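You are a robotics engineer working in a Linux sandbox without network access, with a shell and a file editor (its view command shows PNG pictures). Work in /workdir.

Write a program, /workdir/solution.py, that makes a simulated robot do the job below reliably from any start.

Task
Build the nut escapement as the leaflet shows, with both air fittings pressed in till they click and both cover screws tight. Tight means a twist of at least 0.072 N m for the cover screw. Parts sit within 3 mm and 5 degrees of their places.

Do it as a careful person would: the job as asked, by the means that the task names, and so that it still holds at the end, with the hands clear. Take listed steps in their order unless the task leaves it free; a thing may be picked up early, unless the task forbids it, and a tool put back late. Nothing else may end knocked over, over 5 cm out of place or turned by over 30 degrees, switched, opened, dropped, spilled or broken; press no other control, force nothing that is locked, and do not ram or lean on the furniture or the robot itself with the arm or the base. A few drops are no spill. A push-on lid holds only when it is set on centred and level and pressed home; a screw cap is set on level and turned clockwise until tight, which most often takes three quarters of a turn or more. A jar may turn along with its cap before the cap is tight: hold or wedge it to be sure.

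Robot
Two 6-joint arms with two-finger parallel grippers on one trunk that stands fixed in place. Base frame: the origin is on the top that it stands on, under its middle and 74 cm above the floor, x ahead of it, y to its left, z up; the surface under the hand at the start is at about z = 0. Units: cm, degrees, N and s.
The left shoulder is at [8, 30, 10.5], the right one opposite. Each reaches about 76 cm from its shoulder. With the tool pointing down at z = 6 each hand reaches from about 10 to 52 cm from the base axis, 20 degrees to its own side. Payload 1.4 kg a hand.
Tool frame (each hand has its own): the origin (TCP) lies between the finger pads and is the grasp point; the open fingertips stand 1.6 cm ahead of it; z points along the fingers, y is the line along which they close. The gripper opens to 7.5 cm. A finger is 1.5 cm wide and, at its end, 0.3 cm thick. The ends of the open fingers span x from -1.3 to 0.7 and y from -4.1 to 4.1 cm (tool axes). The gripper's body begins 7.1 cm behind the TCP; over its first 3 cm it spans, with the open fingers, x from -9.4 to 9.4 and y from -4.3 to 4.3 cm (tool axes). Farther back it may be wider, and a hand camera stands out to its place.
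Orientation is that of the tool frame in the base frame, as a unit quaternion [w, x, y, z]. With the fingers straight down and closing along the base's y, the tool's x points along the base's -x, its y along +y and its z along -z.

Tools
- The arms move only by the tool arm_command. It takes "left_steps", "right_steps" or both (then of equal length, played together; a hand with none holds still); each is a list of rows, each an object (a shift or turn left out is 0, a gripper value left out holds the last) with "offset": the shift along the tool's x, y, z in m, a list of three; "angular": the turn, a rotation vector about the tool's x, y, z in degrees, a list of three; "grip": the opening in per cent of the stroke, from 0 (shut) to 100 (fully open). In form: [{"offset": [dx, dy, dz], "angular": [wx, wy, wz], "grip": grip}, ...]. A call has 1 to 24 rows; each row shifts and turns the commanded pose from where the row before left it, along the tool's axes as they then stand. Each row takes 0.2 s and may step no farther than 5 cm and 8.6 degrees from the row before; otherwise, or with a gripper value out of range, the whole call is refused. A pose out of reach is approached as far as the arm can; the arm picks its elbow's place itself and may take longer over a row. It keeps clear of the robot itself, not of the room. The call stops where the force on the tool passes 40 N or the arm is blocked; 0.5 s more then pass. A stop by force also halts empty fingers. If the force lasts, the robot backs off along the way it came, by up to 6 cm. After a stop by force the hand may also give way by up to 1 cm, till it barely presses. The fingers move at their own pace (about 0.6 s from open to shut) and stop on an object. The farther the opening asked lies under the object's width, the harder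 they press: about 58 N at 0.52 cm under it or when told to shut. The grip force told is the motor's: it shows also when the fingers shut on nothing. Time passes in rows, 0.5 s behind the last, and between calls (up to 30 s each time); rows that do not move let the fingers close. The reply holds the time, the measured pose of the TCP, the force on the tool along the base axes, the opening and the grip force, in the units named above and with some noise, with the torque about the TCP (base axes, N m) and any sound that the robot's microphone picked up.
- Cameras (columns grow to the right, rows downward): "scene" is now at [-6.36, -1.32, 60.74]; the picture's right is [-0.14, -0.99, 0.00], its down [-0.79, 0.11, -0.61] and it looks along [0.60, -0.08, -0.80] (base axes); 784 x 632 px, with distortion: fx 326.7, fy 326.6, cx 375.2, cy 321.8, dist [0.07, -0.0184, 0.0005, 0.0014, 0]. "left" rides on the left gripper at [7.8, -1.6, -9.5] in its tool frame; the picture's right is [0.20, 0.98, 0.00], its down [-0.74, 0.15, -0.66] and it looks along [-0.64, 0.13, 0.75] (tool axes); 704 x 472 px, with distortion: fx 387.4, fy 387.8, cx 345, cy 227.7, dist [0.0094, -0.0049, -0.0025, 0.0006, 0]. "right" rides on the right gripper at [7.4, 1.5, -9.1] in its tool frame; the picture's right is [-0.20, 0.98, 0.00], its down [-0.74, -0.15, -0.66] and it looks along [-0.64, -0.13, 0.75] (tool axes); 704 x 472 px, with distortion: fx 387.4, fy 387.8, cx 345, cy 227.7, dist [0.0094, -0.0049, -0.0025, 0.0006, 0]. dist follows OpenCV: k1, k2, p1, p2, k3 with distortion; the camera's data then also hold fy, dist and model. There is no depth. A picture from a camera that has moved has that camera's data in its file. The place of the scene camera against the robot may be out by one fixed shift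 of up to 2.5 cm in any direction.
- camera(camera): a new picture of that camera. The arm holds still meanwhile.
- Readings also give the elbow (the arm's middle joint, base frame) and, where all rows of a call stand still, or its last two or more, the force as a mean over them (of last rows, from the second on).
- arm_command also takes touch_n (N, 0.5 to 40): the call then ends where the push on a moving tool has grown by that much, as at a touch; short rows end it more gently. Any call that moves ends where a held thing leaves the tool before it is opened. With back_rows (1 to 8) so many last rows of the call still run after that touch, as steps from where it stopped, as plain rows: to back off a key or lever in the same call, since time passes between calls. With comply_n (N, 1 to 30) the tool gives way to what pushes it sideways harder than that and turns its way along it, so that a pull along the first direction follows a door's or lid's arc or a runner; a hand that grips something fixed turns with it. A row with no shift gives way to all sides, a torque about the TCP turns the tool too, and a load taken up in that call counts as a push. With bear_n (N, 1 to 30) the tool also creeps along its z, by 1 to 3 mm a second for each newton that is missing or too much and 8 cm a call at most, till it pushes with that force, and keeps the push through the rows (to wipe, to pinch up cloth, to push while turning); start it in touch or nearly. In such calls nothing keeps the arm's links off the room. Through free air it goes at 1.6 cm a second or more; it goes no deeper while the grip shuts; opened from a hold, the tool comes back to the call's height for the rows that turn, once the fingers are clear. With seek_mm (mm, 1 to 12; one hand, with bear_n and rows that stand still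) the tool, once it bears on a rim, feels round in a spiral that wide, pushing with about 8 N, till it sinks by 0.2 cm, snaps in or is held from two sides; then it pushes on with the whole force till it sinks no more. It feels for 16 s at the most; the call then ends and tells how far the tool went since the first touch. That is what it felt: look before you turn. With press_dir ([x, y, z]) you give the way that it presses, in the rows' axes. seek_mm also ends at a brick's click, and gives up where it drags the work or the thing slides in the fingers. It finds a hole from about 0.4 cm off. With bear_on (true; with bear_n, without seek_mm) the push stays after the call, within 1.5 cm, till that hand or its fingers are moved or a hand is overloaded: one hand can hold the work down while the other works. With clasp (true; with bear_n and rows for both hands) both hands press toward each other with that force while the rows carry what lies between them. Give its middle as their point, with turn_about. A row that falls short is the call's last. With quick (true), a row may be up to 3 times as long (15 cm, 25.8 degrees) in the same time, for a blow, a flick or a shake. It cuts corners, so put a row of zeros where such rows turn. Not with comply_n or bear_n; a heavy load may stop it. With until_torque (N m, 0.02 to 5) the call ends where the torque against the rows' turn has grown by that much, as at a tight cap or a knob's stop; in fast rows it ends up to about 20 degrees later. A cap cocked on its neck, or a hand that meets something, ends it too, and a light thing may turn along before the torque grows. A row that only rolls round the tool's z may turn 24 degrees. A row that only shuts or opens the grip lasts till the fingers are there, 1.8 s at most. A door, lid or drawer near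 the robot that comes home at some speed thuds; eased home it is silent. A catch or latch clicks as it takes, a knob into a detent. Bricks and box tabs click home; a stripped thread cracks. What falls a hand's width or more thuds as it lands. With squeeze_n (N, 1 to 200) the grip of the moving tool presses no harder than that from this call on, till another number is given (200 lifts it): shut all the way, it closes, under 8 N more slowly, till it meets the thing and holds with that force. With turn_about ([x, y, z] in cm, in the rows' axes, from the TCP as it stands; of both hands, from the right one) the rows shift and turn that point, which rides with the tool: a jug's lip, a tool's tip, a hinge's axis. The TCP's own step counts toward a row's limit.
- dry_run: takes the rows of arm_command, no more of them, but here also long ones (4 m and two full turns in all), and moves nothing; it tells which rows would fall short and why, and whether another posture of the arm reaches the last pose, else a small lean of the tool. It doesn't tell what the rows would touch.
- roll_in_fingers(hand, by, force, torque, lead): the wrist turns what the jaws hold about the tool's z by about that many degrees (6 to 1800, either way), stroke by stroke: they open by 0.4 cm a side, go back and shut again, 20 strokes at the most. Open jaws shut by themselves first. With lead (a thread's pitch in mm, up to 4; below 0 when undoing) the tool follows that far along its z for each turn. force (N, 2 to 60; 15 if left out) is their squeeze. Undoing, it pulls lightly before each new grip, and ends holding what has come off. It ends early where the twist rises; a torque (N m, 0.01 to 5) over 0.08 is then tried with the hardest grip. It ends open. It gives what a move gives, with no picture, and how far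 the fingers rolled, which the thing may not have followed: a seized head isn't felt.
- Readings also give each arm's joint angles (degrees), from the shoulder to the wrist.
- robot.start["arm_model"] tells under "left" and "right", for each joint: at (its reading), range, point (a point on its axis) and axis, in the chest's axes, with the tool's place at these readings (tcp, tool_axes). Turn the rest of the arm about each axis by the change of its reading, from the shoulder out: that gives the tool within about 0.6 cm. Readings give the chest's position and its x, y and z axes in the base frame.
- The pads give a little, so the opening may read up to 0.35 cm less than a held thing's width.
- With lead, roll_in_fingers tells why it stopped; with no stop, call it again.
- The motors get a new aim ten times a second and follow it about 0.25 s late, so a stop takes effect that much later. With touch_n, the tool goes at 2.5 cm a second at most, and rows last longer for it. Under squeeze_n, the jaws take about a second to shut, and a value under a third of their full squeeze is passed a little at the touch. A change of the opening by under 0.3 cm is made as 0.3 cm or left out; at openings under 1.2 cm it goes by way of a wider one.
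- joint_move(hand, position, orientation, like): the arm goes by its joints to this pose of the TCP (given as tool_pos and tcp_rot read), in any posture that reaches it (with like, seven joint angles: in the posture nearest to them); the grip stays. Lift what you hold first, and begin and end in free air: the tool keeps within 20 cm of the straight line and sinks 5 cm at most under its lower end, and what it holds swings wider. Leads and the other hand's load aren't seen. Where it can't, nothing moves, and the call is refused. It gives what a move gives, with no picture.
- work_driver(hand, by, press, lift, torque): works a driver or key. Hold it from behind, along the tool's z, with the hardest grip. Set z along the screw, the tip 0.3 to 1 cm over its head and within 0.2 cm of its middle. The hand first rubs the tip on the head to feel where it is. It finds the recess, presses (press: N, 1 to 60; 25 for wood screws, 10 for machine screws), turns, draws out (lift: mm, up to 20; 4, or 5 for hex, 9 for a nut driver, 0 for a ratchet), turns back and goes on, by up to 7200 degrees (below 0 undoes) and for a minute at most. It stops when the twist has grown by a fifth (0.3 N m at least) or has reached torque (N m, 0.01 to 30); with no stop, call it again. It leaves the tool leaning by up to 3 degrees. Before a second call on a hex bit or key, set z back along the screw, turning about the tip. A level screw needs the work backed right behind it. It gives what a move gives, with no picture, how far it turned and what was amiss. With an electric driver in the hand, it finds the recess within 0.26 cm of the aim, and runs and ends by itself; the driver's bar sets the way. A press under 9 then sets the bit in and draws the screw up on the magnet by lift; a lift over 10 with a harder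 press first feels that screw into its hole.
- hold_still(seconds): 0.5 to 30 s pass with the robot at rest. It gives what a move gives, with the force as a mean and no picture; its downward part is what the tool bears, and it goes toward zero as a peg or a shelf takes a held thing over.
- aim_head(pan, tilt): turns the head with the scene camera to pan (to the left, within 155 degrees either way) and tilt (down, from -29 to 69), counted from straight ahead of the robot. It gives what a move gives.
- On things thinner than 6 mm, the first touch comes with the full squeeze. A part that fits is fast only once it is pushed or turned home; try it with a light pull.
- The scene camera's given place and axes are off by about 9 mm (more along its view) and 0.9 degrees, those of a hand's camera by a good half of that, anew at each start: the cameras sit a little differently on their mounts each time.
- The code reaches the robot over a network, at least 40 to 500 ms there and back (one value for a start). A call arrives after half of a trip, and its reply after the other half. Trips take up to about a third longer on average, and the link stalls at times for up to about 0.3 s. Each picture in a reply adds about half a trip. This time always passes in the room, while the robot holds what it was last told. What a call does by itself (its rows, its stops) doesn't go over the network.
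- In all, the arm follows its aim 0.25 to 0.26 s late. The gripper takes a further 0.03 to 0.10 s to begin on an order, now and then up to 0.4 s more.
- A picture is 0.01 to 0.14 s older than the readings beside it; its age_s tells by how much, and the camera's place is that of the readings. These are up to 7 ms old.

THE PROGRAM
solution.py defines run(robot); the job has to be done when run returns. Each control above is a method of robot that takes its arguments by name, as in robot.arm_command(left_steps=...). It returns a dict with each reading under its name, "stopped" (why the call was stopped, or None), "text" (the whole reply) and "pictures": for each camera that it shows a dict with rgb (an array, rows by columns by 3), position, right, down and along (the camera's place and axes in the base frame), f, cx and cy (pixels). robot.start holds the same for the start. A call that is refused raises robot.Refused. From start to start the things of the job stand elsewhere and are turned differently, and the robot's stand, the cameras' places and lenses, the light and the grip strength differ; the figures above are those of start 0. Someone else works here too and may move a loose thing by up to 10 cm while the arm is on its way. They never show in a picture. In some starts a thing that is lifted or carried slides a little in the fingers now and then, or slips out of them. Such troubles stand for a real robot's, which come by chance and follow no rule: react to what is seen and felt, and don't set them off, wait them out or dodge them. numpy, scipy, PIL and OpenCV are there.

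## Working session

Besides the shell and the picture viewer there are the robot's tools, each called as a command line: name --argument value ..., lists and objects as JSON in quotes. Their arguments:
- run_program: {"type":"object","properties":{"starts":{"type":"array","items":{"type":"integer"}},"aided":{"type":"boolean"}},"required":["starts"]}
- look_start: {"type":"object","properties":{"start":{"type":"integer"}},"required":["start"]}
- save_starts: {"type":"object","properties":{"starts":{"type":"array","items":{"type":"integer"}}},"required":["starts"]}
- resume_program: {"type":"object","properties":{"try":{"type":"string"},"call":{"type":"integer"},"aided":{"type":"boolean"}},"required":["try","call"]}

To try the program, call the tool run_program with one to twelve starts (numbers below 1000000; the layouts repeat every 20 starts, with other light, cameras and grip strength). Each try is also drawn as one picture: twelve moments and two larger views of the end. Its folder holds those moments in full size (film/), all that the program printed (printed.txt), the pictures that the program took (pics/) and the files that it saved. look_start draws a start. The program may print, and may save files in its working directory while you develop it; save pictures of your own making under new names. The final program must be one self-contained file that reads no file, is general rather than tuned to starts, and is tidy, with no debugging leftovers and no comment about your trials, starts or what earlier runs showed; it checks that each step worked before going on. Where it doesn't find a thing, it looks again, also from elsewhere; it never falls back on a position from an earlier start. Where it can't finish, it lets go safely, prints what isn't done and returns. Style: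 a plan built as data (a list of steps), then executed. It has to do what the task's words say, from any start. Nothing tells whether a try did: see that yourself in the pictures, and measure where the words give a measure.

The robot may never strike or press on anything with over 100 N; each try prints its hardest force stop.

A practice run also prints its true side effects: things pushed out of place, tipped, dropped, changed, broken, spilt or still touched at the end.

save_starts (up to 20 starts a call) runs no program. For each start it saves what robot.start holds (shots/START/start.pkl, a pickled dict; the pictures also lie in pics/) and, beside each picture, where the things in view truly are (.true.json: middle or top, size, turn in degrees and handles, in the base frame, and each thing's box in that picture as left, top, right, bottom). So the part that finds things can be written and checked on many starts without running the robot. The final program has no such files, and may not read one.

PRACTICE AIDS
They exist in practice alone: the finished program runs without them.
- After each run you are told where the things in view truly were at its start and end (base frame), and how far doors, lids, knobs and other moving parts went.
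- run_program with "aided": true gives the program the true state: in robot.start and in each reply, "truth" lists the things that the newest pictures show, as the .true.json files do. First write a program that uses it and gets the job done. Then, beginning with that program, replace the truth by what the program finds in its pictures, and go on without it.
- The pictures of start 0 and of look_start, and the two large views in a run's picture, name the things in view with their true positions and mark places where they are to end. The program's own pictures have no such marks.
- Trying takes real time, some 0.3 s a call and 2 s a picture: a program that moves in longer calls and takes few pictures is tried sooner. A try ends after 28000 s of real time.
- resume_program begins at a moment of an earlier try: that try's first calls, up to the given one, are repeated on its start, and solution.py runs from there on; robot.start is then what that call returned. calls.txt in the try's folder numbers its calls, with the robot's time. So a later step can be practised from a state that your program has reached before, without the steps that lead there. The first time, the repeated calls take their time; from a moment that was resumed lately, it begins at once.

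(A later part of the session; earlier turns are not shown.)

```bash
cd /workdir/dev; cat e_world.py
```

```text
from c_vision import *
from d_arm import *


# ---------------------------------------------------------------------------
# The things of the job
# ---------------------------------------------------------------------------

UPRIGHT, ON_REST = np.eye(4), shift(z=1.2)
ON_SIDE = [turn(axis, angle) for axis in (Y, X) for angle in (90, -90)]


def lying(shape, tipped):
    return shift(z=-apply(tipped, shape.corners)[:, 2].min()) @ tipped


class Thing:
    """'period' is the turn about its own z that changes nothing. 'stances' are its usual ways to lie, 'tips' rare ones."""

    def __init__(self, name, shape, period, stances=(UPRIGHT,), tips=()):
        self.name, self.shape, self.period = name, shape, period
        self.stances, self.odd_stances = stances, [lying(shape, tip) for tip in tips]
        self.pose, self.stance, self.last_spot, self.on_base, self.confirmed = None, None, None, None, False

    @property
    def fitted(self):
        return self.on_base is not None

    @property
    def middle(self):
        return apply(self.pose, self.shape.middle)

    def guess(self):
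        """The pose, set exactly into the stance that it has."""
        if self.stance is None:
            return self.pose
        moved = self.pose @ inverse(self.stance)
        return flat(*moved[:2, 3], yaw=yaw_of(moved)) @ self.stance

    def stance_of(self, placed):
        return min([*self.stances, *self.odd_stances, UPRIGHT], key=lambda stance: norm(stance[2] - placed[2]))

    def nearest_turn(self, other):
        """Of the poses that are as good as its own, the one most like the other."""
        turns = [self.pose @ turn(Z, angle) for angle in range(0, 360, self.period if self.period > 60 else 1)]
        return max(turns, key=lambda turned: np.trace(turned[:3, :3].T @ other[:3, :3]))

    def sink(self, base, depth):
        self.on_base = shift(z=-depth) @ self.on_base
        self.pose = base.pose @ self.on_base

    def forget(self):
        self.last_spot = self.middle if self.pose is not None else self.last_spot
        self.pose, self.on_base, self.confirmed = None, None, False


def make_things():
    """Large and boldly coloured things come first, so that they can't be taken for the small ones."""
    rail, fitting, screw = strip_shape(1.5, 0.97, [0], "grey"), fitting_shape(), screw_shape()
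    on_flat, leaning = [lying(fitting, turn(X, 88))], [turn(Y, angle) for angle in (-11, 11, -22, 22)]
    things = [Thing("base", base_shape(), 360),
              Thing("leaflet", leaflet_shape(), 360),
              Thing("guide", guide_shape(), 180, tips=ON_SIDE[:1]),
              Thing("driver", driver_shape(), 360),
              Thing("plate", strip_shape(4.8, 0.77, span(1.65), "brass"), 180, (ON_REST, UPRIGHT), leaning[:1]),
              Thing("stand", stand_shape(), 360),
              Thing("first rail", rail, 180, (ON_REST, UPRIGHT), ON_SIDE[2:3] + leaning[:1]),
              Thing("second rail", rail, 180, (ON_REST, UPRIGHT), ON_SIDE[2:3] + leaning[:1]),
              Thing("cover", cover_shape(), 360, (UPRIGHT, ON_REST), leaning + [turn(X, 15), turn(X, -15)]),
              Thing("plate rest", rest_shape(15.0), 180),
              Thing("cover rest", rest_shape(6.0), 180),
              Thing("holder", holder_shape(), 180),
              Thing("shuttle", shuttle_shape(), 360, tips=ON_SIDE[:2]),
              Thing("cylinder", cylinder_shape(), 360, tips=ON_SIDE[:2]),
              Thing("sensor", sensor_shape(), 60, tips=[turn(X, 92)]),
              Thing("first fitting", fitting, 60, on_flat),
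              Thing("second fitting", fitting, 60, on_flat),
              Thing("first screw", screw, 10, [shift(z=0.45)], [turn(X, 87)]),
              Thing("second screw", screw, 10, [shift(z=0.45)], [turn(X, 87)])]
    return {thing.name: thing for thing in things}


def arm_shape(arm, with_hand):
    """The mount and the links of an arm in the base frame, on the large side."""
    x, y, z = arm.shoulder
    joints = [frame[:3, 3] for frame in link_frames(arm.shoulder, arm.links())]
    shape = Shape().box((x - 4.5, x + 4.5), (y - 11, y + 11), (0, 0.5), "dark").rod((x, y, 0), (x, y, z + 5), 6.0, "dark")
    for a, b, radius in zip(joints[1:3 + with_hand], joints[2:5], (5.0, 5.5, 4.5)):
        for start, end in itertools.pairwise(np.linspace(a - 3 * unit(b - a), b + 4 * unit(b - a), 4)):
            shape.rod(start, end, radius, "dark")
    return shape.add(hand_shape(round(arm.opening, 1)), arm.true_pose()) if with_hand else shape


# ---------------------------------------------------------------------------
# Keeping track of where the things are
# ---------------------------------------------------------------------------

GRIPPER_BODY_ROW = 385
LEVEL = spread_of(0.6, 0.6, 0.05, 0.35, 0.35, 6.0)
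LOOSE = spread_of(0.6, 0.6, 0.6, 6.0, 6.0, 6.0)
FIXED = spread_of(0.03, 0.03, 0.03, 0.1, 0.1, 0.08)
TABLE = np.stack(np.meshgrid(np.arange(-2.0, 66.0), np.arange(-75.0, 76.0), [0.0], indexing="ij"), axis=-1)[:, :, 0]


class Shot:
    """A picture from an arm's camera or, with no arm, from the scene camera."""

    def __init__(self, data, mat, errors, arms, arm=None):
        self.picture, self.errors, self.arm, self.stated = Picture(data, mat), errors, arm, stated_pose(data)
        self.screens = []
        if arm:
            self.links, self.picture.blind[GRIPPER_BODY_ROW:] = arm.links(), 1
            self.screens.append((jaws_shape(round(arm.opening, 2)), inverse(arm.camera)))
            if arm.held:
                self.screens.append((arm.held.thing.shape, inverse(arm.camera) @ arm.held.pose))
        for other in arms:
            self.picture.blind |= self.picture.silhouette(arm_shape(other, other is not arm), inverse(self.camera()), 2)
        self.blind = np.max([self.picture.blind] + [self.picture.silhouette(*screen, 2) for screen in self.screens], axis=0)
        self.slopes = errors.slopes(self.camera)

    def camera(self, values=None):
        values = self.errors.values if values is None else values
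        if self.arm:
            return self.arm.true_pose(self.links, values) @ self.arm.camera
        return self.stated @ from_twist(values[ERRORS["scene"]])


class Sighting:
    """The fit of a shape that should lie at the guess, give or take the freedom and the errors."""

    def __init__(self, shot, view, guess, freedom, tries=1, start=None, stance=None, is_base=False):
        self.shot, self.view, self.stance, back = shot, view, stance, inverse(shot.camera())
        self.expected = back @ guess
        self.slopes = -carrier(self.expected) @ shot.slopes
        if is_base:
            self.slopes[:, ERRORS["base"]] = np.eye(6)[:, [0, 1, 5]]
        self.prior = self.slopes @ shot.errors.spread @ self.slopes.T + freedom
        if start is None:
            self.match = best_fit([view], self.expected, self.prior, tries)
        else:
            self.match = fit([view], back @ start, self.expected, self.prior, 0.5 * view.scale(back @ start))
        self.change = twist_of(inverse(self.expected) @ self.match.seen)
        self.inner, self.outer = view.colouring(self.match.seen)
        self.score = 0.55 * self.match.support + 0.33 * self.inner + 0.12 * self.outer
        self.merit = self.score * (0.75 + 0.25 * self.match.in_sight)
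        self.good = self.score > 0.68 and self.inner > 0.4 and self.match.in_sight > 0.3

    @property
    def pose(self):
        return self.shot.camera() @ self.match.seen

    def teach(self):
        self.shot.errors.update(self.slopes, self.prior, self.change, self.match.spread)


def planar(freedom, placed):
    """A spread that is told along the table's axes, in the axes of a thing placed so."""
    return carried(freedom, pose(matrix=placed[:3, :3]))


class World:
    def __init__(self, robot):
        self.robot, self.errors, self.things = robot, Errors(), make_things()
        self.arms = [Arm(robot, side, self.errors) for side in ("left", "right")]
        self.base, self.base_anchor = self.things["base"], None
        self.screws = [self.things["first screw"], self.things["second screw"]]
        self.mats = {name: mat_tone(data["rgb"]) for name, data in robot.start["pictures"].items()}
        self.bare = np.zeros(TABLE.shape[:2], bool)

    def known(self, *without):
        return [thing for thing in self.things.values() if thing.pose is not None and thing not in without]

    def view(self, shot, thing, placed):
        back = inverse(shot.camera())
        eye, middle = shot.camera()[:3, 3], apply(placed, thing.shape.middle)
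        screens = [(other.shape, back @ other.pose) for other in self.known(thing)
                   if norm(np.cross(other.middle - eye, unit(middle - eye))) < other.shape.radius + thing.shape.radius]
        return View(shot.picture, thing.shape, shot.screens + screens)

    def taken(self, shot, *without):
        back = inverse(shot.camera())
        layers = [shot.picture.silhouette(thing.shape, back @ thing.pose, 1) for thing in self.known(*without)]
        return np.max(layers + [shot.blind], axis=0)

    def map_table(self, shot):
        """Notes where the picture shows the bare mat."""
        points = apply(inverse(shot.camera()), TABLE.reshape(-1, 3))
        pixels = shot.picture.project(points)
        shown = shot.picture.shows(pixels) & (shot.picture.at(shot.blind, pixels) == 0) & (points[:, 2] > 0.3 * np.linalg.norm(points, axis=1))
        bare = shot.picture.at(shot.picture.colours[COLOUR_INDEX["mat"]], pixels) > 0.3
        shown &= bare | (shot.picture.at(self.taken(shot), pixels) == 0)
        self.bare = np.where(shown, bare, self.bare.ravel()).reshape(self.bare.shape)

    def on_table(self, spot, margin):
        ys = TABLE[0, self.bare.sum(axis=0) > 10, 1]
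        return 3 - margin < spot[0] < 68 + margin and ys.min() + 3 - margin < spot[1] < ys.max() - 3 + margin

    def sight(self, shot, thing, guess, stance):
        """Fits a thing in the stance guessed or, where that is clearly better, lying anyhow."""
        view = self.view(shot, thing, guess)
        best = Sighting(shot, view, guess, LOOSE if stance is None else planar(LEVEL, guess), start=guess, stance=stance)
        if shot.arm and thing.shape.radius > 3 and best.score > 0.5 and (best.score < 0.88 or stance is None):
            loose = Sighting(shot, view, best.pose, LOOSE, 4)
            best = loose if loose.merit > best.merit + 0.03 or stance is None else best
        if best.stance is None:
            middle = apply(best.pose, thing.shape.middle)
            level = min(thing.stances, key=lambda each: abs(apply(each, thing.shape.middle)[2] - middle[2]))
            guess = flat(*middle[:2], yaw=yaw_of(best.pose @ inverse(level))) @ shift(*-apply(level, thing.shape.middle)[:2]) @ level
            lying_level = Sighting(shot, view, guess, planar(LEVEL, guess), start=guess, stance=level)
            if lying_level.merit > best.merit - 0.03 and surprise(lying_level.change, lying_level.prior) < 30:
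                return lying_level
        return best

    def search(self, shot, thing, allowed, stances):
        """The best sighting of a thing in one of the stances on the allowed part of the table, if it is a good one."""
        search, options = Search(shot.picture, shot.camera(), self.taken(shot, thing), shot.blind), [(0.0, None)]
        for rank, stance in enumerate(stances):
            period = thing.period if tilt_of(stance) < 1 else 360
            for guess in search.candidates(thing.shape, stance, period, allowed, 4):
                sighting = self.sight(shot, thing, guess, None if 3 < tilt_of(stance) < 80 else stance)
                plain = thing not in self.screws or sighting.match.in_sight > 0.7 and sighting.outer > 0.6
                options.append((sighting.good * plain * (sighting.merit - 0.02 * (rank > 0)), sighting))
        return max(options, key=lambda option: option[0])[1]

    def accept(self, thing, sighting):
        if sighting.shot.arm and sighting.stance is not None and sighting.score > 0.85 and thing.shape.radius > 3:
            sighting.teach()
        thing.pose, thing.stance = sighting.pose, sighting.stance
        thing.confirmed = sighting.view.scale(sighting.match.seen) > 11
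        if thing.name == "holder":
            for screw, x in zip(self.screws, span(2.2)):
                if screw.last_spot is None and not screw.confirmed:
                    screw.pose, screw.stance = thing.pose @ shift(x) @ screw.stances[0], screw.stances[0]

    def check(self, shot, thing):
        """Looks whether a thing is still about where it was, and forgets it if not."""
        if thing.fitted:
            return self.locate_base(shot) and self.locate_fitted(shot, thing)
        middle = thing.middle
        sighting = self.sight(shot, thing, thing.guess(), thing.stance) if thing.confirmed or thing in self.screws else None
        for stances, lead in ((thing.stances, 0.02), (thing.odd_stances, 0.06)):
            if not sighting or not sighting.good or sighting.score < 0.76:
                other = self.search(shot, thing, lambda spot, margin: norm((spot - middle)[:2]) < 3 + margin, stances)
                if other and not (sighting and sighting.good and sighting.merit + lead > other.merit):
                    sighting = other
        if sighting and sighting.good:
            self.accept(thing, sighting)
        else:
            thing.forget()

    def in_sight(self, shot, thing):
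        seen = inverse(shot.camera()) @ thing.pose
        view = self.view(shot, thing, thing.pose)
        return view.scale(seen) > 11 and view.edges(seen)[4] > 0.5

    def missing(self):
        held = [arm.held.thing for arm in self.arms if arm.held]
        return [thing for thing in self.things.values() if thing.pose is None and thing not in held]

    def find(self, shot, things, wanted=None):
        """Searches the picture for these things; for the wanted one also in its rare stances."""
        for thing in things:
            if thing in self.screws and thing is not wanted:
                continue
            sighting = self.search(shot, thing, self.on_table, thing.stances)
            if not sighting and thing is wanted:
                sighting = self.search(shot, thing, self.on_table, thing.odd_stances)
            if sighting:
                self.accept(thing, sighting)

    def review(self, shot, wanted=None):
        """Brings what is known of the loose things up to date with a hand camera's picture."""
        for thing in self.known(self.base, self.things["leaflet"]):
            if thing is wanted or not (thing.fitted or thing in self.screws) and self.in_sight(shot, thing):
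                self.check(shot, thing)
        self.find(shot, self.missing(), wanted)
        self.map_table(shot)

    def blank_spots(self):
        """Points to look at: those with the most table about them that is neither bare nor known come first."""
        blank = ~self.bare
        for thing in self.known():
            blank &= np.linalg.norm(TABLE - thing.middle, axis=2) > thing.shape.radius + 1
        spots = [np.array([x, self.base.middle[1] + y, 0.0]) for x in (16, 32, 47) for y in (-36, -18, 0, 18, 36)]
        return sorted(spots, key=lambda spot: -(blank & (np.abs(TABLE - spot).max(axis=2) < 9)).sum())

    # -- The base and what is on it -------------------------------------------

    def anchor_base(self, sighting):
        self.base_anchor = flat(*sighting.pose[:2, 3], yaw=yaw_of(sighting.pose))
        self.errors.values[ERRORS["base"]] = 0.0
        self.errors.loosen("base", (4.0, 4.0, 5.0))
        self.take_base(self.sight_base(sighting.shot, sighting.pose))

    def base_guess(self):
        x, y, yaw = self.errors.values[ERRORS["base"]]
        return self.base_anchor @ flat(x, y, yaw=yaw)

    def sight_base(self, shot, start=None):
        guess = self.base_guess()
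        return Sighting(shot, self.view(shot, self.base, guess), guess, FIXED, 1, start, is_base=True)

    def take_base(self, sighting):
        sighting.teach()
        self.base.pose = sighting.pose if sighting.shot.arm else self.base_guess()
        for thing in self.known():
            thing.pose = self.base.pose @ thing.on_base if thing.fitted else thing.pose

    def locate_base(self, shot):
        sighting = self.sight_base(shot)
        if sighting.match.support < 0.72 or norm(sighting.change[:3]) > 0.8:
            middle, search = self.base.middle, Search(shot.picture, shot.camera(), shot.blind, shot.blind)
            starts = search.candidates(self.base.shape, UPRIGHT, 360, lambda spot, margin: norm(spot - middle) < 9 + margin, 4)
            sighting = max([sighting] + [self.sight_base(shot, start) for start in starts], key=lambda each: each.merit)
        if sighting.match.support > 0.55:
            self.take_base(sighting)
        return sighting.match.support > 0.55

    def locate_fitted(self, shot, thing):
        """Measures where within its play a fitted thing lies."""
        view = self.view(shot, thing, thing.pose)
        match = best_fit([view], inverse(shot.camera()) @ thing.pose, spread_of(0.04, 0.04, 0.02, 0.1, 0.1, 0.5))
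        if match.support > 0.6:
            thing.pose = shot.camera() @ match.seen
            thing.on_base = inverse(self.base.pose) @ thing.pose

    def shows(self, shot, thing, seat):
        """Whether the picture shows the thing in that seat, and else where near it; None if it isn't there."""
        view, back = self.view(shot, thing, seat), inverse(shot.camera())
        snug, loose = (best_fit([view], back @ seat, spread, tries) for spread, tries in
                       ((spread_of(0.05, 0.05, 0.03, 0.3, 0.3, 0.6 if thing.period > 60 else 20), 3),
                        (spread_of(0.2, 0.2, 0.6, 4.0, 4.0, 4.0 if thing.period > 60 else 20), 8)))
        if snug.support > max(loose.support - 0.1, 0.55) and norm(twist_of(inverse(back @ seat) @ snug.seen)[:3]) < 0.22:
            return True, shot.camera() @ snug.seen
        return False, shot.camera() @ loose.seen if loose.support > 0.7 and view.colouring(loose.seen)[0] > 0.5 else None

    def sits(self, shot, thing, seats):
        """Whether the picture shows the thing in one of the seats; if so it counts as fitted."""
        seat = seats[0] if thing.pose is None else max(seats, key=lambda each: np.trace(each[:3, :3].T @ thing.pose[:3, :3]))
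        fits, placed = self.shows(shot, thing, seat)
        thing.forget()
        if placed is not None:
            thing.pose, thing.stance, thing.confirmed = placed, None, True
            thing.on_base = inverse(self.base.pose) @ placed if fits else None
        return fits
```

```bash
cd /workdir/dev; cat d_arm.py; cat a_geom.py
```

```text
from a_geom import *


# ---------------------------------------------------------------------------
# The arms: joint angles are azimuth, shoulder, elbow, pitch, side and roll
# ---------------------------------------------------------------------------

SHOULDER_REACH, UPPER_ARM, FOREARM, WRIST_LINK, FOREARM_BEND = 2.0, 26.4, 25.22, 7.4, 13.78
WRIST_TO_TCP = np.array([4.4, 0.0, 16.63])
JOINT_LOW = np.array([-125.0, -45.0, 28.0, -86.0, -80.0, -116.0])
JOINT_HIGH = np.array([125.0, 110.0, 150.0, 86.5, 80.0, 116.0])
STROKE = 7.5
AZIMUTH_PLAY = 0.2
FRICTION_LAG = np.array([0.35, 0.85, 0.9, 0.65, 0.5, 0.55])
STIFFNESS = np.array([1.4, 1.4, 1.4, 0.175, 0.175, 0.175])
ROW_SHIFT, ROW_TURN, ROWS_PER_CALL = 4.5, 8.0, 24


def link_frames(shoulder, q):
    """The frame of each joint and, last, that of the TCP."""
    steps = (shift(*shoulder) @ turn(Z, q[0]),
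             shift(SHOULDER_REACH) @ turn(Y, q[1]),
             shift(z=UPPER_ARM) @ turn(Y, q[2] - FOREARM_BEND),
             shift(z=FOREARM) @ turn(Y, q[3] + FOREARM_BEND),
             shift(z=WRIST_LINK) @ turn(X, q[4]),
             turn(Z, q[5]),
             shift(*WRIST_TO_TCP))
    return list(itertools.accumulate(steps, np.matmul))


def tool_pose(shoulder, q):
    return link_frames(shoulder, q)[-1]


def joint_angles(shoulder, tool):
    """The joint angles for one tool pose or an array of them; out of reach, the elbow comes out straight."""
    axes = tool[..., :3, :3]
    wrist = tool[..., :3, 3] - axes @ WRIST_TO_TCP - shoulder
    azimuth = np.arctan2(wrist[..., 1], wrist[..., 0])
    cos, sin = np.cos(azimuth)[..., None], np.sin(azimuth)[..., None]
    outward = cos * axes[..., 0, :] + sin * axes[..., 1, :]
    across = cos * axes[..., 1, :] - sin * axes[..., 0, :]
    pitch = np.arctan2(outward[..., 2], axes[..., 2, 2]) % (2 * np.pi)
    reach = np.hypot(wrist[..., 0], wrist[..., 1]) - SHOULDER_REACH - WRIST_LINK * np.sin(pitch)
    height = wrist[..., 2] - WRIST_LINK * np.cos(pitch)
    bend = np.arccos(np.clip((reach ** 2 + height ** 2 - UPPER_ARM ** 2 - FOREARM ** 2)
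                             / (2 * UPPER_ARM * FOREARM), -1.0, 1.0))
    lean = np.arctan2(reach, height) - np.arctan2(FOREARM * np.sin(bend), UPPER_ARM + FOREARM * np.cos(bend))
    elbow = bend + math.radians(FOREARM_BEND)
    return np.degrees(np.stack([azimuth, lean, elbow, pitch - lean - elbow,
                                -np.arcsin(np.clip(across[..., 2], -1.0, 1.0)),
                                np.arctan2(across[..., 0], across[..., 1])], axis=-1))


def joint_margin(q):
    return np.minimum(q - JOINT_LOW, JOINT_HIGH - q).min(axis=-1)


def joint_effects(shoulder, q, point):
    """What a degree at each joint does to a point on the tool (cm) and to its orientation (degrees)."""
    frames = link_frames(shoulder, q)
    axes = np.array([frame[:3, column] for frame, column in zip(frames, (2, 1, 1, 1, 0, 2))])
    levers = point - np.array([frame[:3, 3] for frame in frames[:6]])
    return np.vstack([np.radians(np.cross(axes, levers)).T, axes.T])


class Arm:
    """One arm. 'joints' is where the motors are and 'aim' where they are told to be."""

    def __init__(self, robot, side, errors):
        self.robot, self.side, self.errors = robot, side, errors
        points = np.array(robot.start["arm_model"][side]["point"]) + robot.start["chest position"]
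        self.shoulder = np.array([points[0, 0], points[0, 1], points[1, 2]])
        self.outward = 1.0 if side == "left" else -1.0
        self.joints, self.play = None, 0.0
        self.read(robot.start)
        self.aim, self.aim_known = self.joints.copy(), False
        self.lag = np.c_[np.zeros(6), FRICTION_LAG]
        self.lag_spread = np.array([np.diag([0.3, 0.25 * friction]) ** 2 for friction in FRICTION_LAG])
        self.camera = self.stated_camera = inverse(self.reading) @ stated_pose(robot.start["pictures"][side])
        self.held, self.heard = None, ""

    def read(self, reply):
        w, x, y, z = reply[self.side + "_tcp_rot"]
        self.reading = pose(reply[self.side + "_tool_pos"], Rotation.from_quat([x, y, z, w]).as_matrix())
        joints = joint_angles(self.shoulder, self.reading)
        told = np.delete(reply[self.side + "_joint angles"], 2) - 90.0 * np.eye(6)[4]
        told[[0, 4, 5]] *= -self.outward
        sharpness = joint_effects(self.shoulder, joints, self.reading[:3, 3]) * np.array([[4.0]] * 3 + [[1.0]] * 3)
        joints += np.linalg.solve(sharpness.T @ sharpness + np.eye(6), told - joints)
        self.note(joints)
        self.reply, self.opening = reply, reply[self.side + "_opening"]
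        self.force = np.array(reply[self.side + "_wrist_force"])

    def read_picture(self, picture):
        """The arm may have crept since the last reply, and the camera's data tell where to."""
        self.reading = stated_pose(picture) @ inverse(self.stated_camera)
        self.note(joint_angles(self.shoulder, self.reading))

    def note(self, joints):
        if self.joints is not None:
            self.play = float(np.clip(self.play + self.joints[0] - joints[0], -AZIMUTH_PLAY, AZIMUTH_PLAY))
            self.errors.drift(self.side, joints - self.joints)
        self.joints = joints

    def links(self):
        return self.joints + self.play * np.eye(6)[0]

    def true_pose(self, links=None, errors=None):
        lasting, passing, mount, hand = (self.errors.values if errors is None else errors)[ERRORS[self.side]].reshape(4, 6)
        q = (self.links() if links is None else links) + lasting + passing
        return shift(*self.shoulder) @ from_twist(mount) @ tool_pose(np.zeros(3), q) @ from_twist(hand)

    def links_for(self, tool):
        lasting, passing, mount, hand = self.errors.values[ERRORS[self.side]].reshape(4, 6)
        plain = inverse(shift(*self.shoulder) @ from_twist(mount)) @ tool @ inverse(from_twist(hand))
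        return joint_angles(np.zeros(3), plain) - lasting - passing

    def links_near(self, tool):
        """Link angles for that place of the TCP, with the tool leaning outward as far as the wrist needs it."""
        sideways = np.cross(unit((tool[:3, 3] - self.shoulder) * (1, 1, 0)), Z)
        for _ in range(8):
            links = self.links_for(tool)
            excess = max(links[3] - JOINT_HIGH[3], JOINT_LOW[2] - links[2]) + 1.5
            if excess < 0.3:
                break
            tool = pose(tool[:3, 3], rotation(sideways * min(0.4 * excess, 6.0)) @ tool[:3, :3])
        return np.clip(links, JOINT_LOW, JOINT_HIGH)

    def give(self, point, force):
        """By how much the joints yield when a point on the tool pushes with that force."""
        return math.degrees(0.01) * force @ joint_effects(self.shoulder, self.joints, apply(self.reading, point))[:3] / STIFFNESS

    def call(self, control, **arguments):
        reply = getattr(self.robot, control)(**arguments)
        self.read(reply)
        self.heard += reply["text"]
        if reply["stopped"] or control != "arm_command":
            self.aim, self.aim_known = self.joints.copy(), False
        return reply

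    def jump(self, aim):
        """Sets the aim outright; rows only count on from the last one."""
        aim = np.clip(aim, JOINT_LOW, JOINT_HIGH)
        goal = tool_pose(self.shoulder, aim)
        x, y, z, w = Rotation.from_matrix(goal[:3, :3]).as_quat()
        try:
            reply = self.call("joint_move", hand=self.side, position=goal[:3, 3].tolist(), orientation=[w, x, y, z])
        except self.robot.Refused:
            self.aim, self.aim_known = self.joints.copy(), False
            return
        if not reply["stopped"]:
            self.aim, self.aim_known = aim, True

    def send(self, aims, opening=None, **options):
        """Plays the aims, a row each or more where a step is too long. False if the robot stopped short."""
        rows, last = [], tool_pose(self.shoulder, self.aim)
        aims = np.clip(aims, JOINT_LOW - 1.0, JOINT_HIGH + 1.0)
        for aim in aims:
            goal = tool_pose(self.shoulder, aim)
            whole = twist_of(inverse(last) @ goal)
            count = max(1, math.ceil(norm(whole[:3]) / (ROW_SHIFT + 0.4)), math.ceil(norm(whole[3:]) / (ROW_TURN + 0.5)))
            for index in range(count):
                following = between(last, goal, 1.0 / (count - index))
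                step = np.round(twist_of(inverse(last) @ following), 7)
                rows.append({"offset": (step[:3] / 100).tolist(), "angular": step[3:].tolist()})
                last = following
        if opening is not None:
            rows[0]["grip"] = float(np.clip(100 * opening / STROKE, 0, 100))
        self.aim = aims[-1]
        for first in range(0, len(rows), ROWS_PER_CALL):
            steps = {self.side + "_steps": rows[first:first + ROWS_PER_CALL]}
            if self.call("arm_command", **steps, **options)["stopped"]:
                return False
        return True

    def grip(self, opening, **options):
        return self.send([self.aim] * 2, opening, **options)

    def follow(self, path, opening=None, rest=1):
        """Takes the links along a path, each motor aimed ahead by what friction and play take up."""
        aims, links, lead, play = [], self.links(), self.aim - self.joints, self.play
        start, way = self.joints, np.zeros(6)
        for following in path:
            moving = np.abs(following - links) > 0.015
            way = np.where(moving, np.sign(following - links), way)
            lead = np.where(moving, self.lag[:, 0] + way * self.lag[:, 1], lead)
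            play = -AZIMUTH_PLAY * way[0] if moving[0] else play
            links = np.where(moving, following, links)
            aims.append(links + lead - play * np.eye(6)[0])
        return self.send(aims + aims[-1:] * rest, opening), way * (np.abs(self.joints - start) > 0.12)

    def learn_lag(self, way, noise):
        """Each joint rests short of its aim by a sag under load plus or minus its friction; both are filtered."""
        self.lag_spread += np.diag([0.5 * noise, 0.1 * noise]) ** 2
        for joint in np.flatnonzero(way):
            row, spread = np.array([1.0, way[joint]]), self.lag_spread[joint]
            gain = spread @ row / (row @ spread @ row + noise ** 2)
            self.lag[joint] += gain * np.clip(self.aim[joint] - self.joints[joint] - row @ self.lag[joint], -1.5, 1.5)
            self.lag_spread[joint] = spread - np.outer(gain, row @ spread)
        self.lag[:, 1] = np.clip(self.lag[:, 1], 0.4 * FRICTION_LAG, 2.0 * FRICTION_LAG)

    def change_load(self):
        self.lag[:, 0] = 0.0
        self.lag_spread[:, 0, 0] += 0.6 ** 2

    def travel(self, corners, opening=None):
        """Goes through free air from one set of link angles to the next."""
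        path, last = [], self.links()
        for corner in corners:
            frames = [tool_pose(self.shoulder, last + (corner - last) * share) for share in np.linspace(0, 1, 5)]
            steps = np.array([twist_of(inverse(a) @ b) for a, b in zip(frames, frames[1:])])
            count = math.ceil(4 * max(np.linalg.norm(steps[:, :3], axis=1).max() / ROW_SHIFT,
                                      np.linalg.norm(steps[:, 3:], axis=1).max() / ROW_TURN, 0.01))
            path += list(np.linspace(last, corner, count + 1)[1:])
            last = corner
        if not self.aim_known:
            self.jump(self.joints)
        done, way = self.follow(path, opening)
        if done and np.abs(self.links() - last).max() > 3.5:
            self.jump(last)
        elif done:
            self.learn_lag(way, 0.25)
        return done

    def glide(self, goal, step=1.5, opening=None, free=True):
        """Takes the tool straight to a pose; 'free' tells that it touches nothing there."""
        start = self.true_pose()
        whole = twist_of(inverse(start) @ goal)
        count = max(1, math.ceil(norm(whole[:3]) / step), math.ceil(norm(whole[3:]) / (3 * step)))
        path = [self.links_near(between(start, goal, (index + 1) / count)) for index in range(count)]
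        done, way = self.follow(path, opening)
        if done and free:
            self.learn_lag(way, 0.15)
        return done

    def miss(self, goal, point):
        """How far a point on the tool, and the tool's orientation, are from where the goal has them."""
        here = self.true_pose()
        return np.r_[apply(goal, point) - apply(here, point), rotation_vector(goal @ inverse(here))]

    def trim(self, goal, point, tolerance, tries=5):
        """Brings the tool to a pose within the tolerances, moving as few joints as will do."""
        for _ in range(tries):
            miss = self.miss(goal, point) / tolerance
            if np.abs(miss).max() < 1.0:
                return True
            effects = joint_effects(self.shoulder, self.links(), apply(self.reading, point)) / tolerance[:, None]
            options = []
            for chosen in itertools.product((0.0, 1.0), repeat=6):
                used = effects * chosen
                step = np.linalg.solve(used.T @ used + 0.05 * np.eye(6), used.T @ miss)
                unsure = (used ** 2).sum(axis=0) @ np.array([0.1, 0.07, 0.07, 0.05, 0.05, 0.05]) ** 2
                options.append((((miss - used @ step) ** 2).sum() + 0.5 * unsure + 0.02 * sum(chosen), tuple(step)))
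            step = np.array(min(options[1:])[1])
            before = self.joints
            done, way = self.follow([self.links() + step], rest=2)
            if not done:
                return False
            self.learn_lag(way, 0.08)
            stuck = (np.abs(step) > 0.03) & (way == 0) & (np.abs(self.joints - before) < 0.4 * np.abs(step))
            self.lag += 0.05 * stuck[:, None] * np.c_[np.sign(step), np.ones(6)]
        return np.abs(self.miss(goal, point) / tolerance).max() < 1.0


def stated_pose(picture):
    axes = np.array([picture["right"], picture["down"], picture["along"]]).T
    return pose(picture["position"], Rotation.from_matrix(axes).as_matrix())


# ---------------------------------------------------------------------------
# What the readings and the cameras' data get wrong, learnt from the pictures
# ---------------------------------------------------------------------------

ERRORS = {"left": slice(0, 24), "right": slice(24, 48), "scene": slice(48, 54), "base": slice(54, 57)}
PASSING_SPREAD = [0.1, 0.08, 0.1, 0.2, 0.2, 0.3]
ARM_SPREAD = ([1.2, 0.7, 0.7, 2.0, 2.0, 2.0] + PASSING_SPREAD + [0.4, 0.5, 0.15, 0.6, 0.5, 0.4]
              + [0.06, 0.06, 0.15, 0.4, 0.3, 0.4])


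class Errors:
    """A Kalman filter over the scene camera's offset, the base's place and, for each arm, the lasting and the
    passing offsets of its joints and those of its mount and its hand."""

    def __init__(self):
        self.values = np.zeros(57)
        self.spread = np.diag(np.square(ARM_SPREAD * 2 + [1.8] * 3 + [0.9] * 3 + [4.0, 4.0, 5.0]))

    def loosen(self, name, amounts):
        index = ERRORS[name].start + np.arange(len(amounts))
        self.spread[index, index] += np.square(amounts)

    def drift(self, side, motion):
        share, kept = math.exp(-(0.2 + norm(motion)) / 20), np.ones(len(self.values))
        kept[ERRORS[side]][6:12] = share
        self.values, self.spread = self.values * kept, self.spread * np.outer(kept, kept)
        self.loosen(side, np.r_[0.003 * np.sqrt(np.abs(motion)), math.sqrt(1 - share ** 2) * np.array(PASSING_SPREAD)])

    def slopes(self, predict):
        """How a predicted pose depends on each error."""
        back, steps = inverse(predict(self.values)), 0.01 * np.eye(len(self.values))
        return np.array([twist_of(back @ predict(self.values + step)) / 0.01 for step in steps]).T

    def update(self, slopes, prior, change, posterior):
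        """A large correction leaves some doubt behind, since the slopes hold for small ones only."""
        gain = self.spread @ slopes.T @ np.linalg.inv(prior)
        self.values = self.values + gain @ change
        self.spread = self.spread - gain @ (prior - posterior) @ gain.T + np.diag(np.square(0.1 * gain @ change))
import functools
import itertools
import math

import cv2
import numpy as np
from scipy.ndimage import maximum_filter
from scipy.spatial import ConvexHull
from scipy.spatial.transform import Rotation


# ---------------------------------------------------------------------------
# Poses: 4 x 4 matrices, lengths in cm, angles in degrees
# ---------------------------------------------------------------------------

X, Y, Z = np.eye(3)


def unit(v):
    v = np.asarray(v, float)
    return v / np.maximum(np.linalg.norm(v, axis=-1, keepdims=True), 1e-12)


def norm(v):
    return float(np.linalg.norm(v))


def wrap(angle):
    return (angle + 180.0) % 360.0 - 180.0


def rotation(vector):
    return cv2.Rodrigues(np.radians(np.asarray(vector, float)))[0]


def rotation_vector(matrix):
    return Rotation.from_matrix(matrix[:3, :3]).as_rotvec(degrees=True)


def pose(position=(0, 0, 0), matrix=None):
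    result = np.eye(4)
    result[:3, 3] = position
    if matrix is not None:
        result[:3, :3] = matrix
    return result


def shift(x=0.0, y=0.0, z=0.0):
    return pose((x, y, z))


def turn(axis, angle):
    return pose(matrix=rotation(np.asarray(axis, float) * angle))


def flat(x, y, z=0.0, yaw=0.0):
    return shift(x, y, z) @ turn(Z, yaw)


def inverse(p):
    return pose(-p[:3, :3].T @ p[:3, 3], p[:3, :3].T)


def apply(p, points):
    return np.asarray(points, float) @ p[:3, :3].T + p[:3, 3]


def twist_of(p):
    return np.r_[p[:3, 3], rotation_vector(p)]


def from_twist(twist):
    return pose(twist[:3], rotation(twist[3:]))


def yaw_of(p):
    return math.degrees(math.atan2(p[1, 0] - p[0, 1], p[0, 0] + p[1, 1]))


def angle_between(a, b):
    return math.degrees(math.acos(np.clip(unit(a) @ unit(b), -1.0, 1.0)))


def tilt_of(p):
    return angle_between(p[:3, 2], Z)


def swing(a, b):
    """The smallest rotation that takes direction a to direction b."""
    return rotation(unit(np.cross(a, b) + 1e-12) * angle_between(a, b))


def between(a, b, share):
    step = rotation_vector(a[:3, :3].T @ b[:3, :3])
    return pose(a[:3, 3] + share * (b[:3, 3] - a[:3, 3]), a[:3, :3] @ rotation(share * step))
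```

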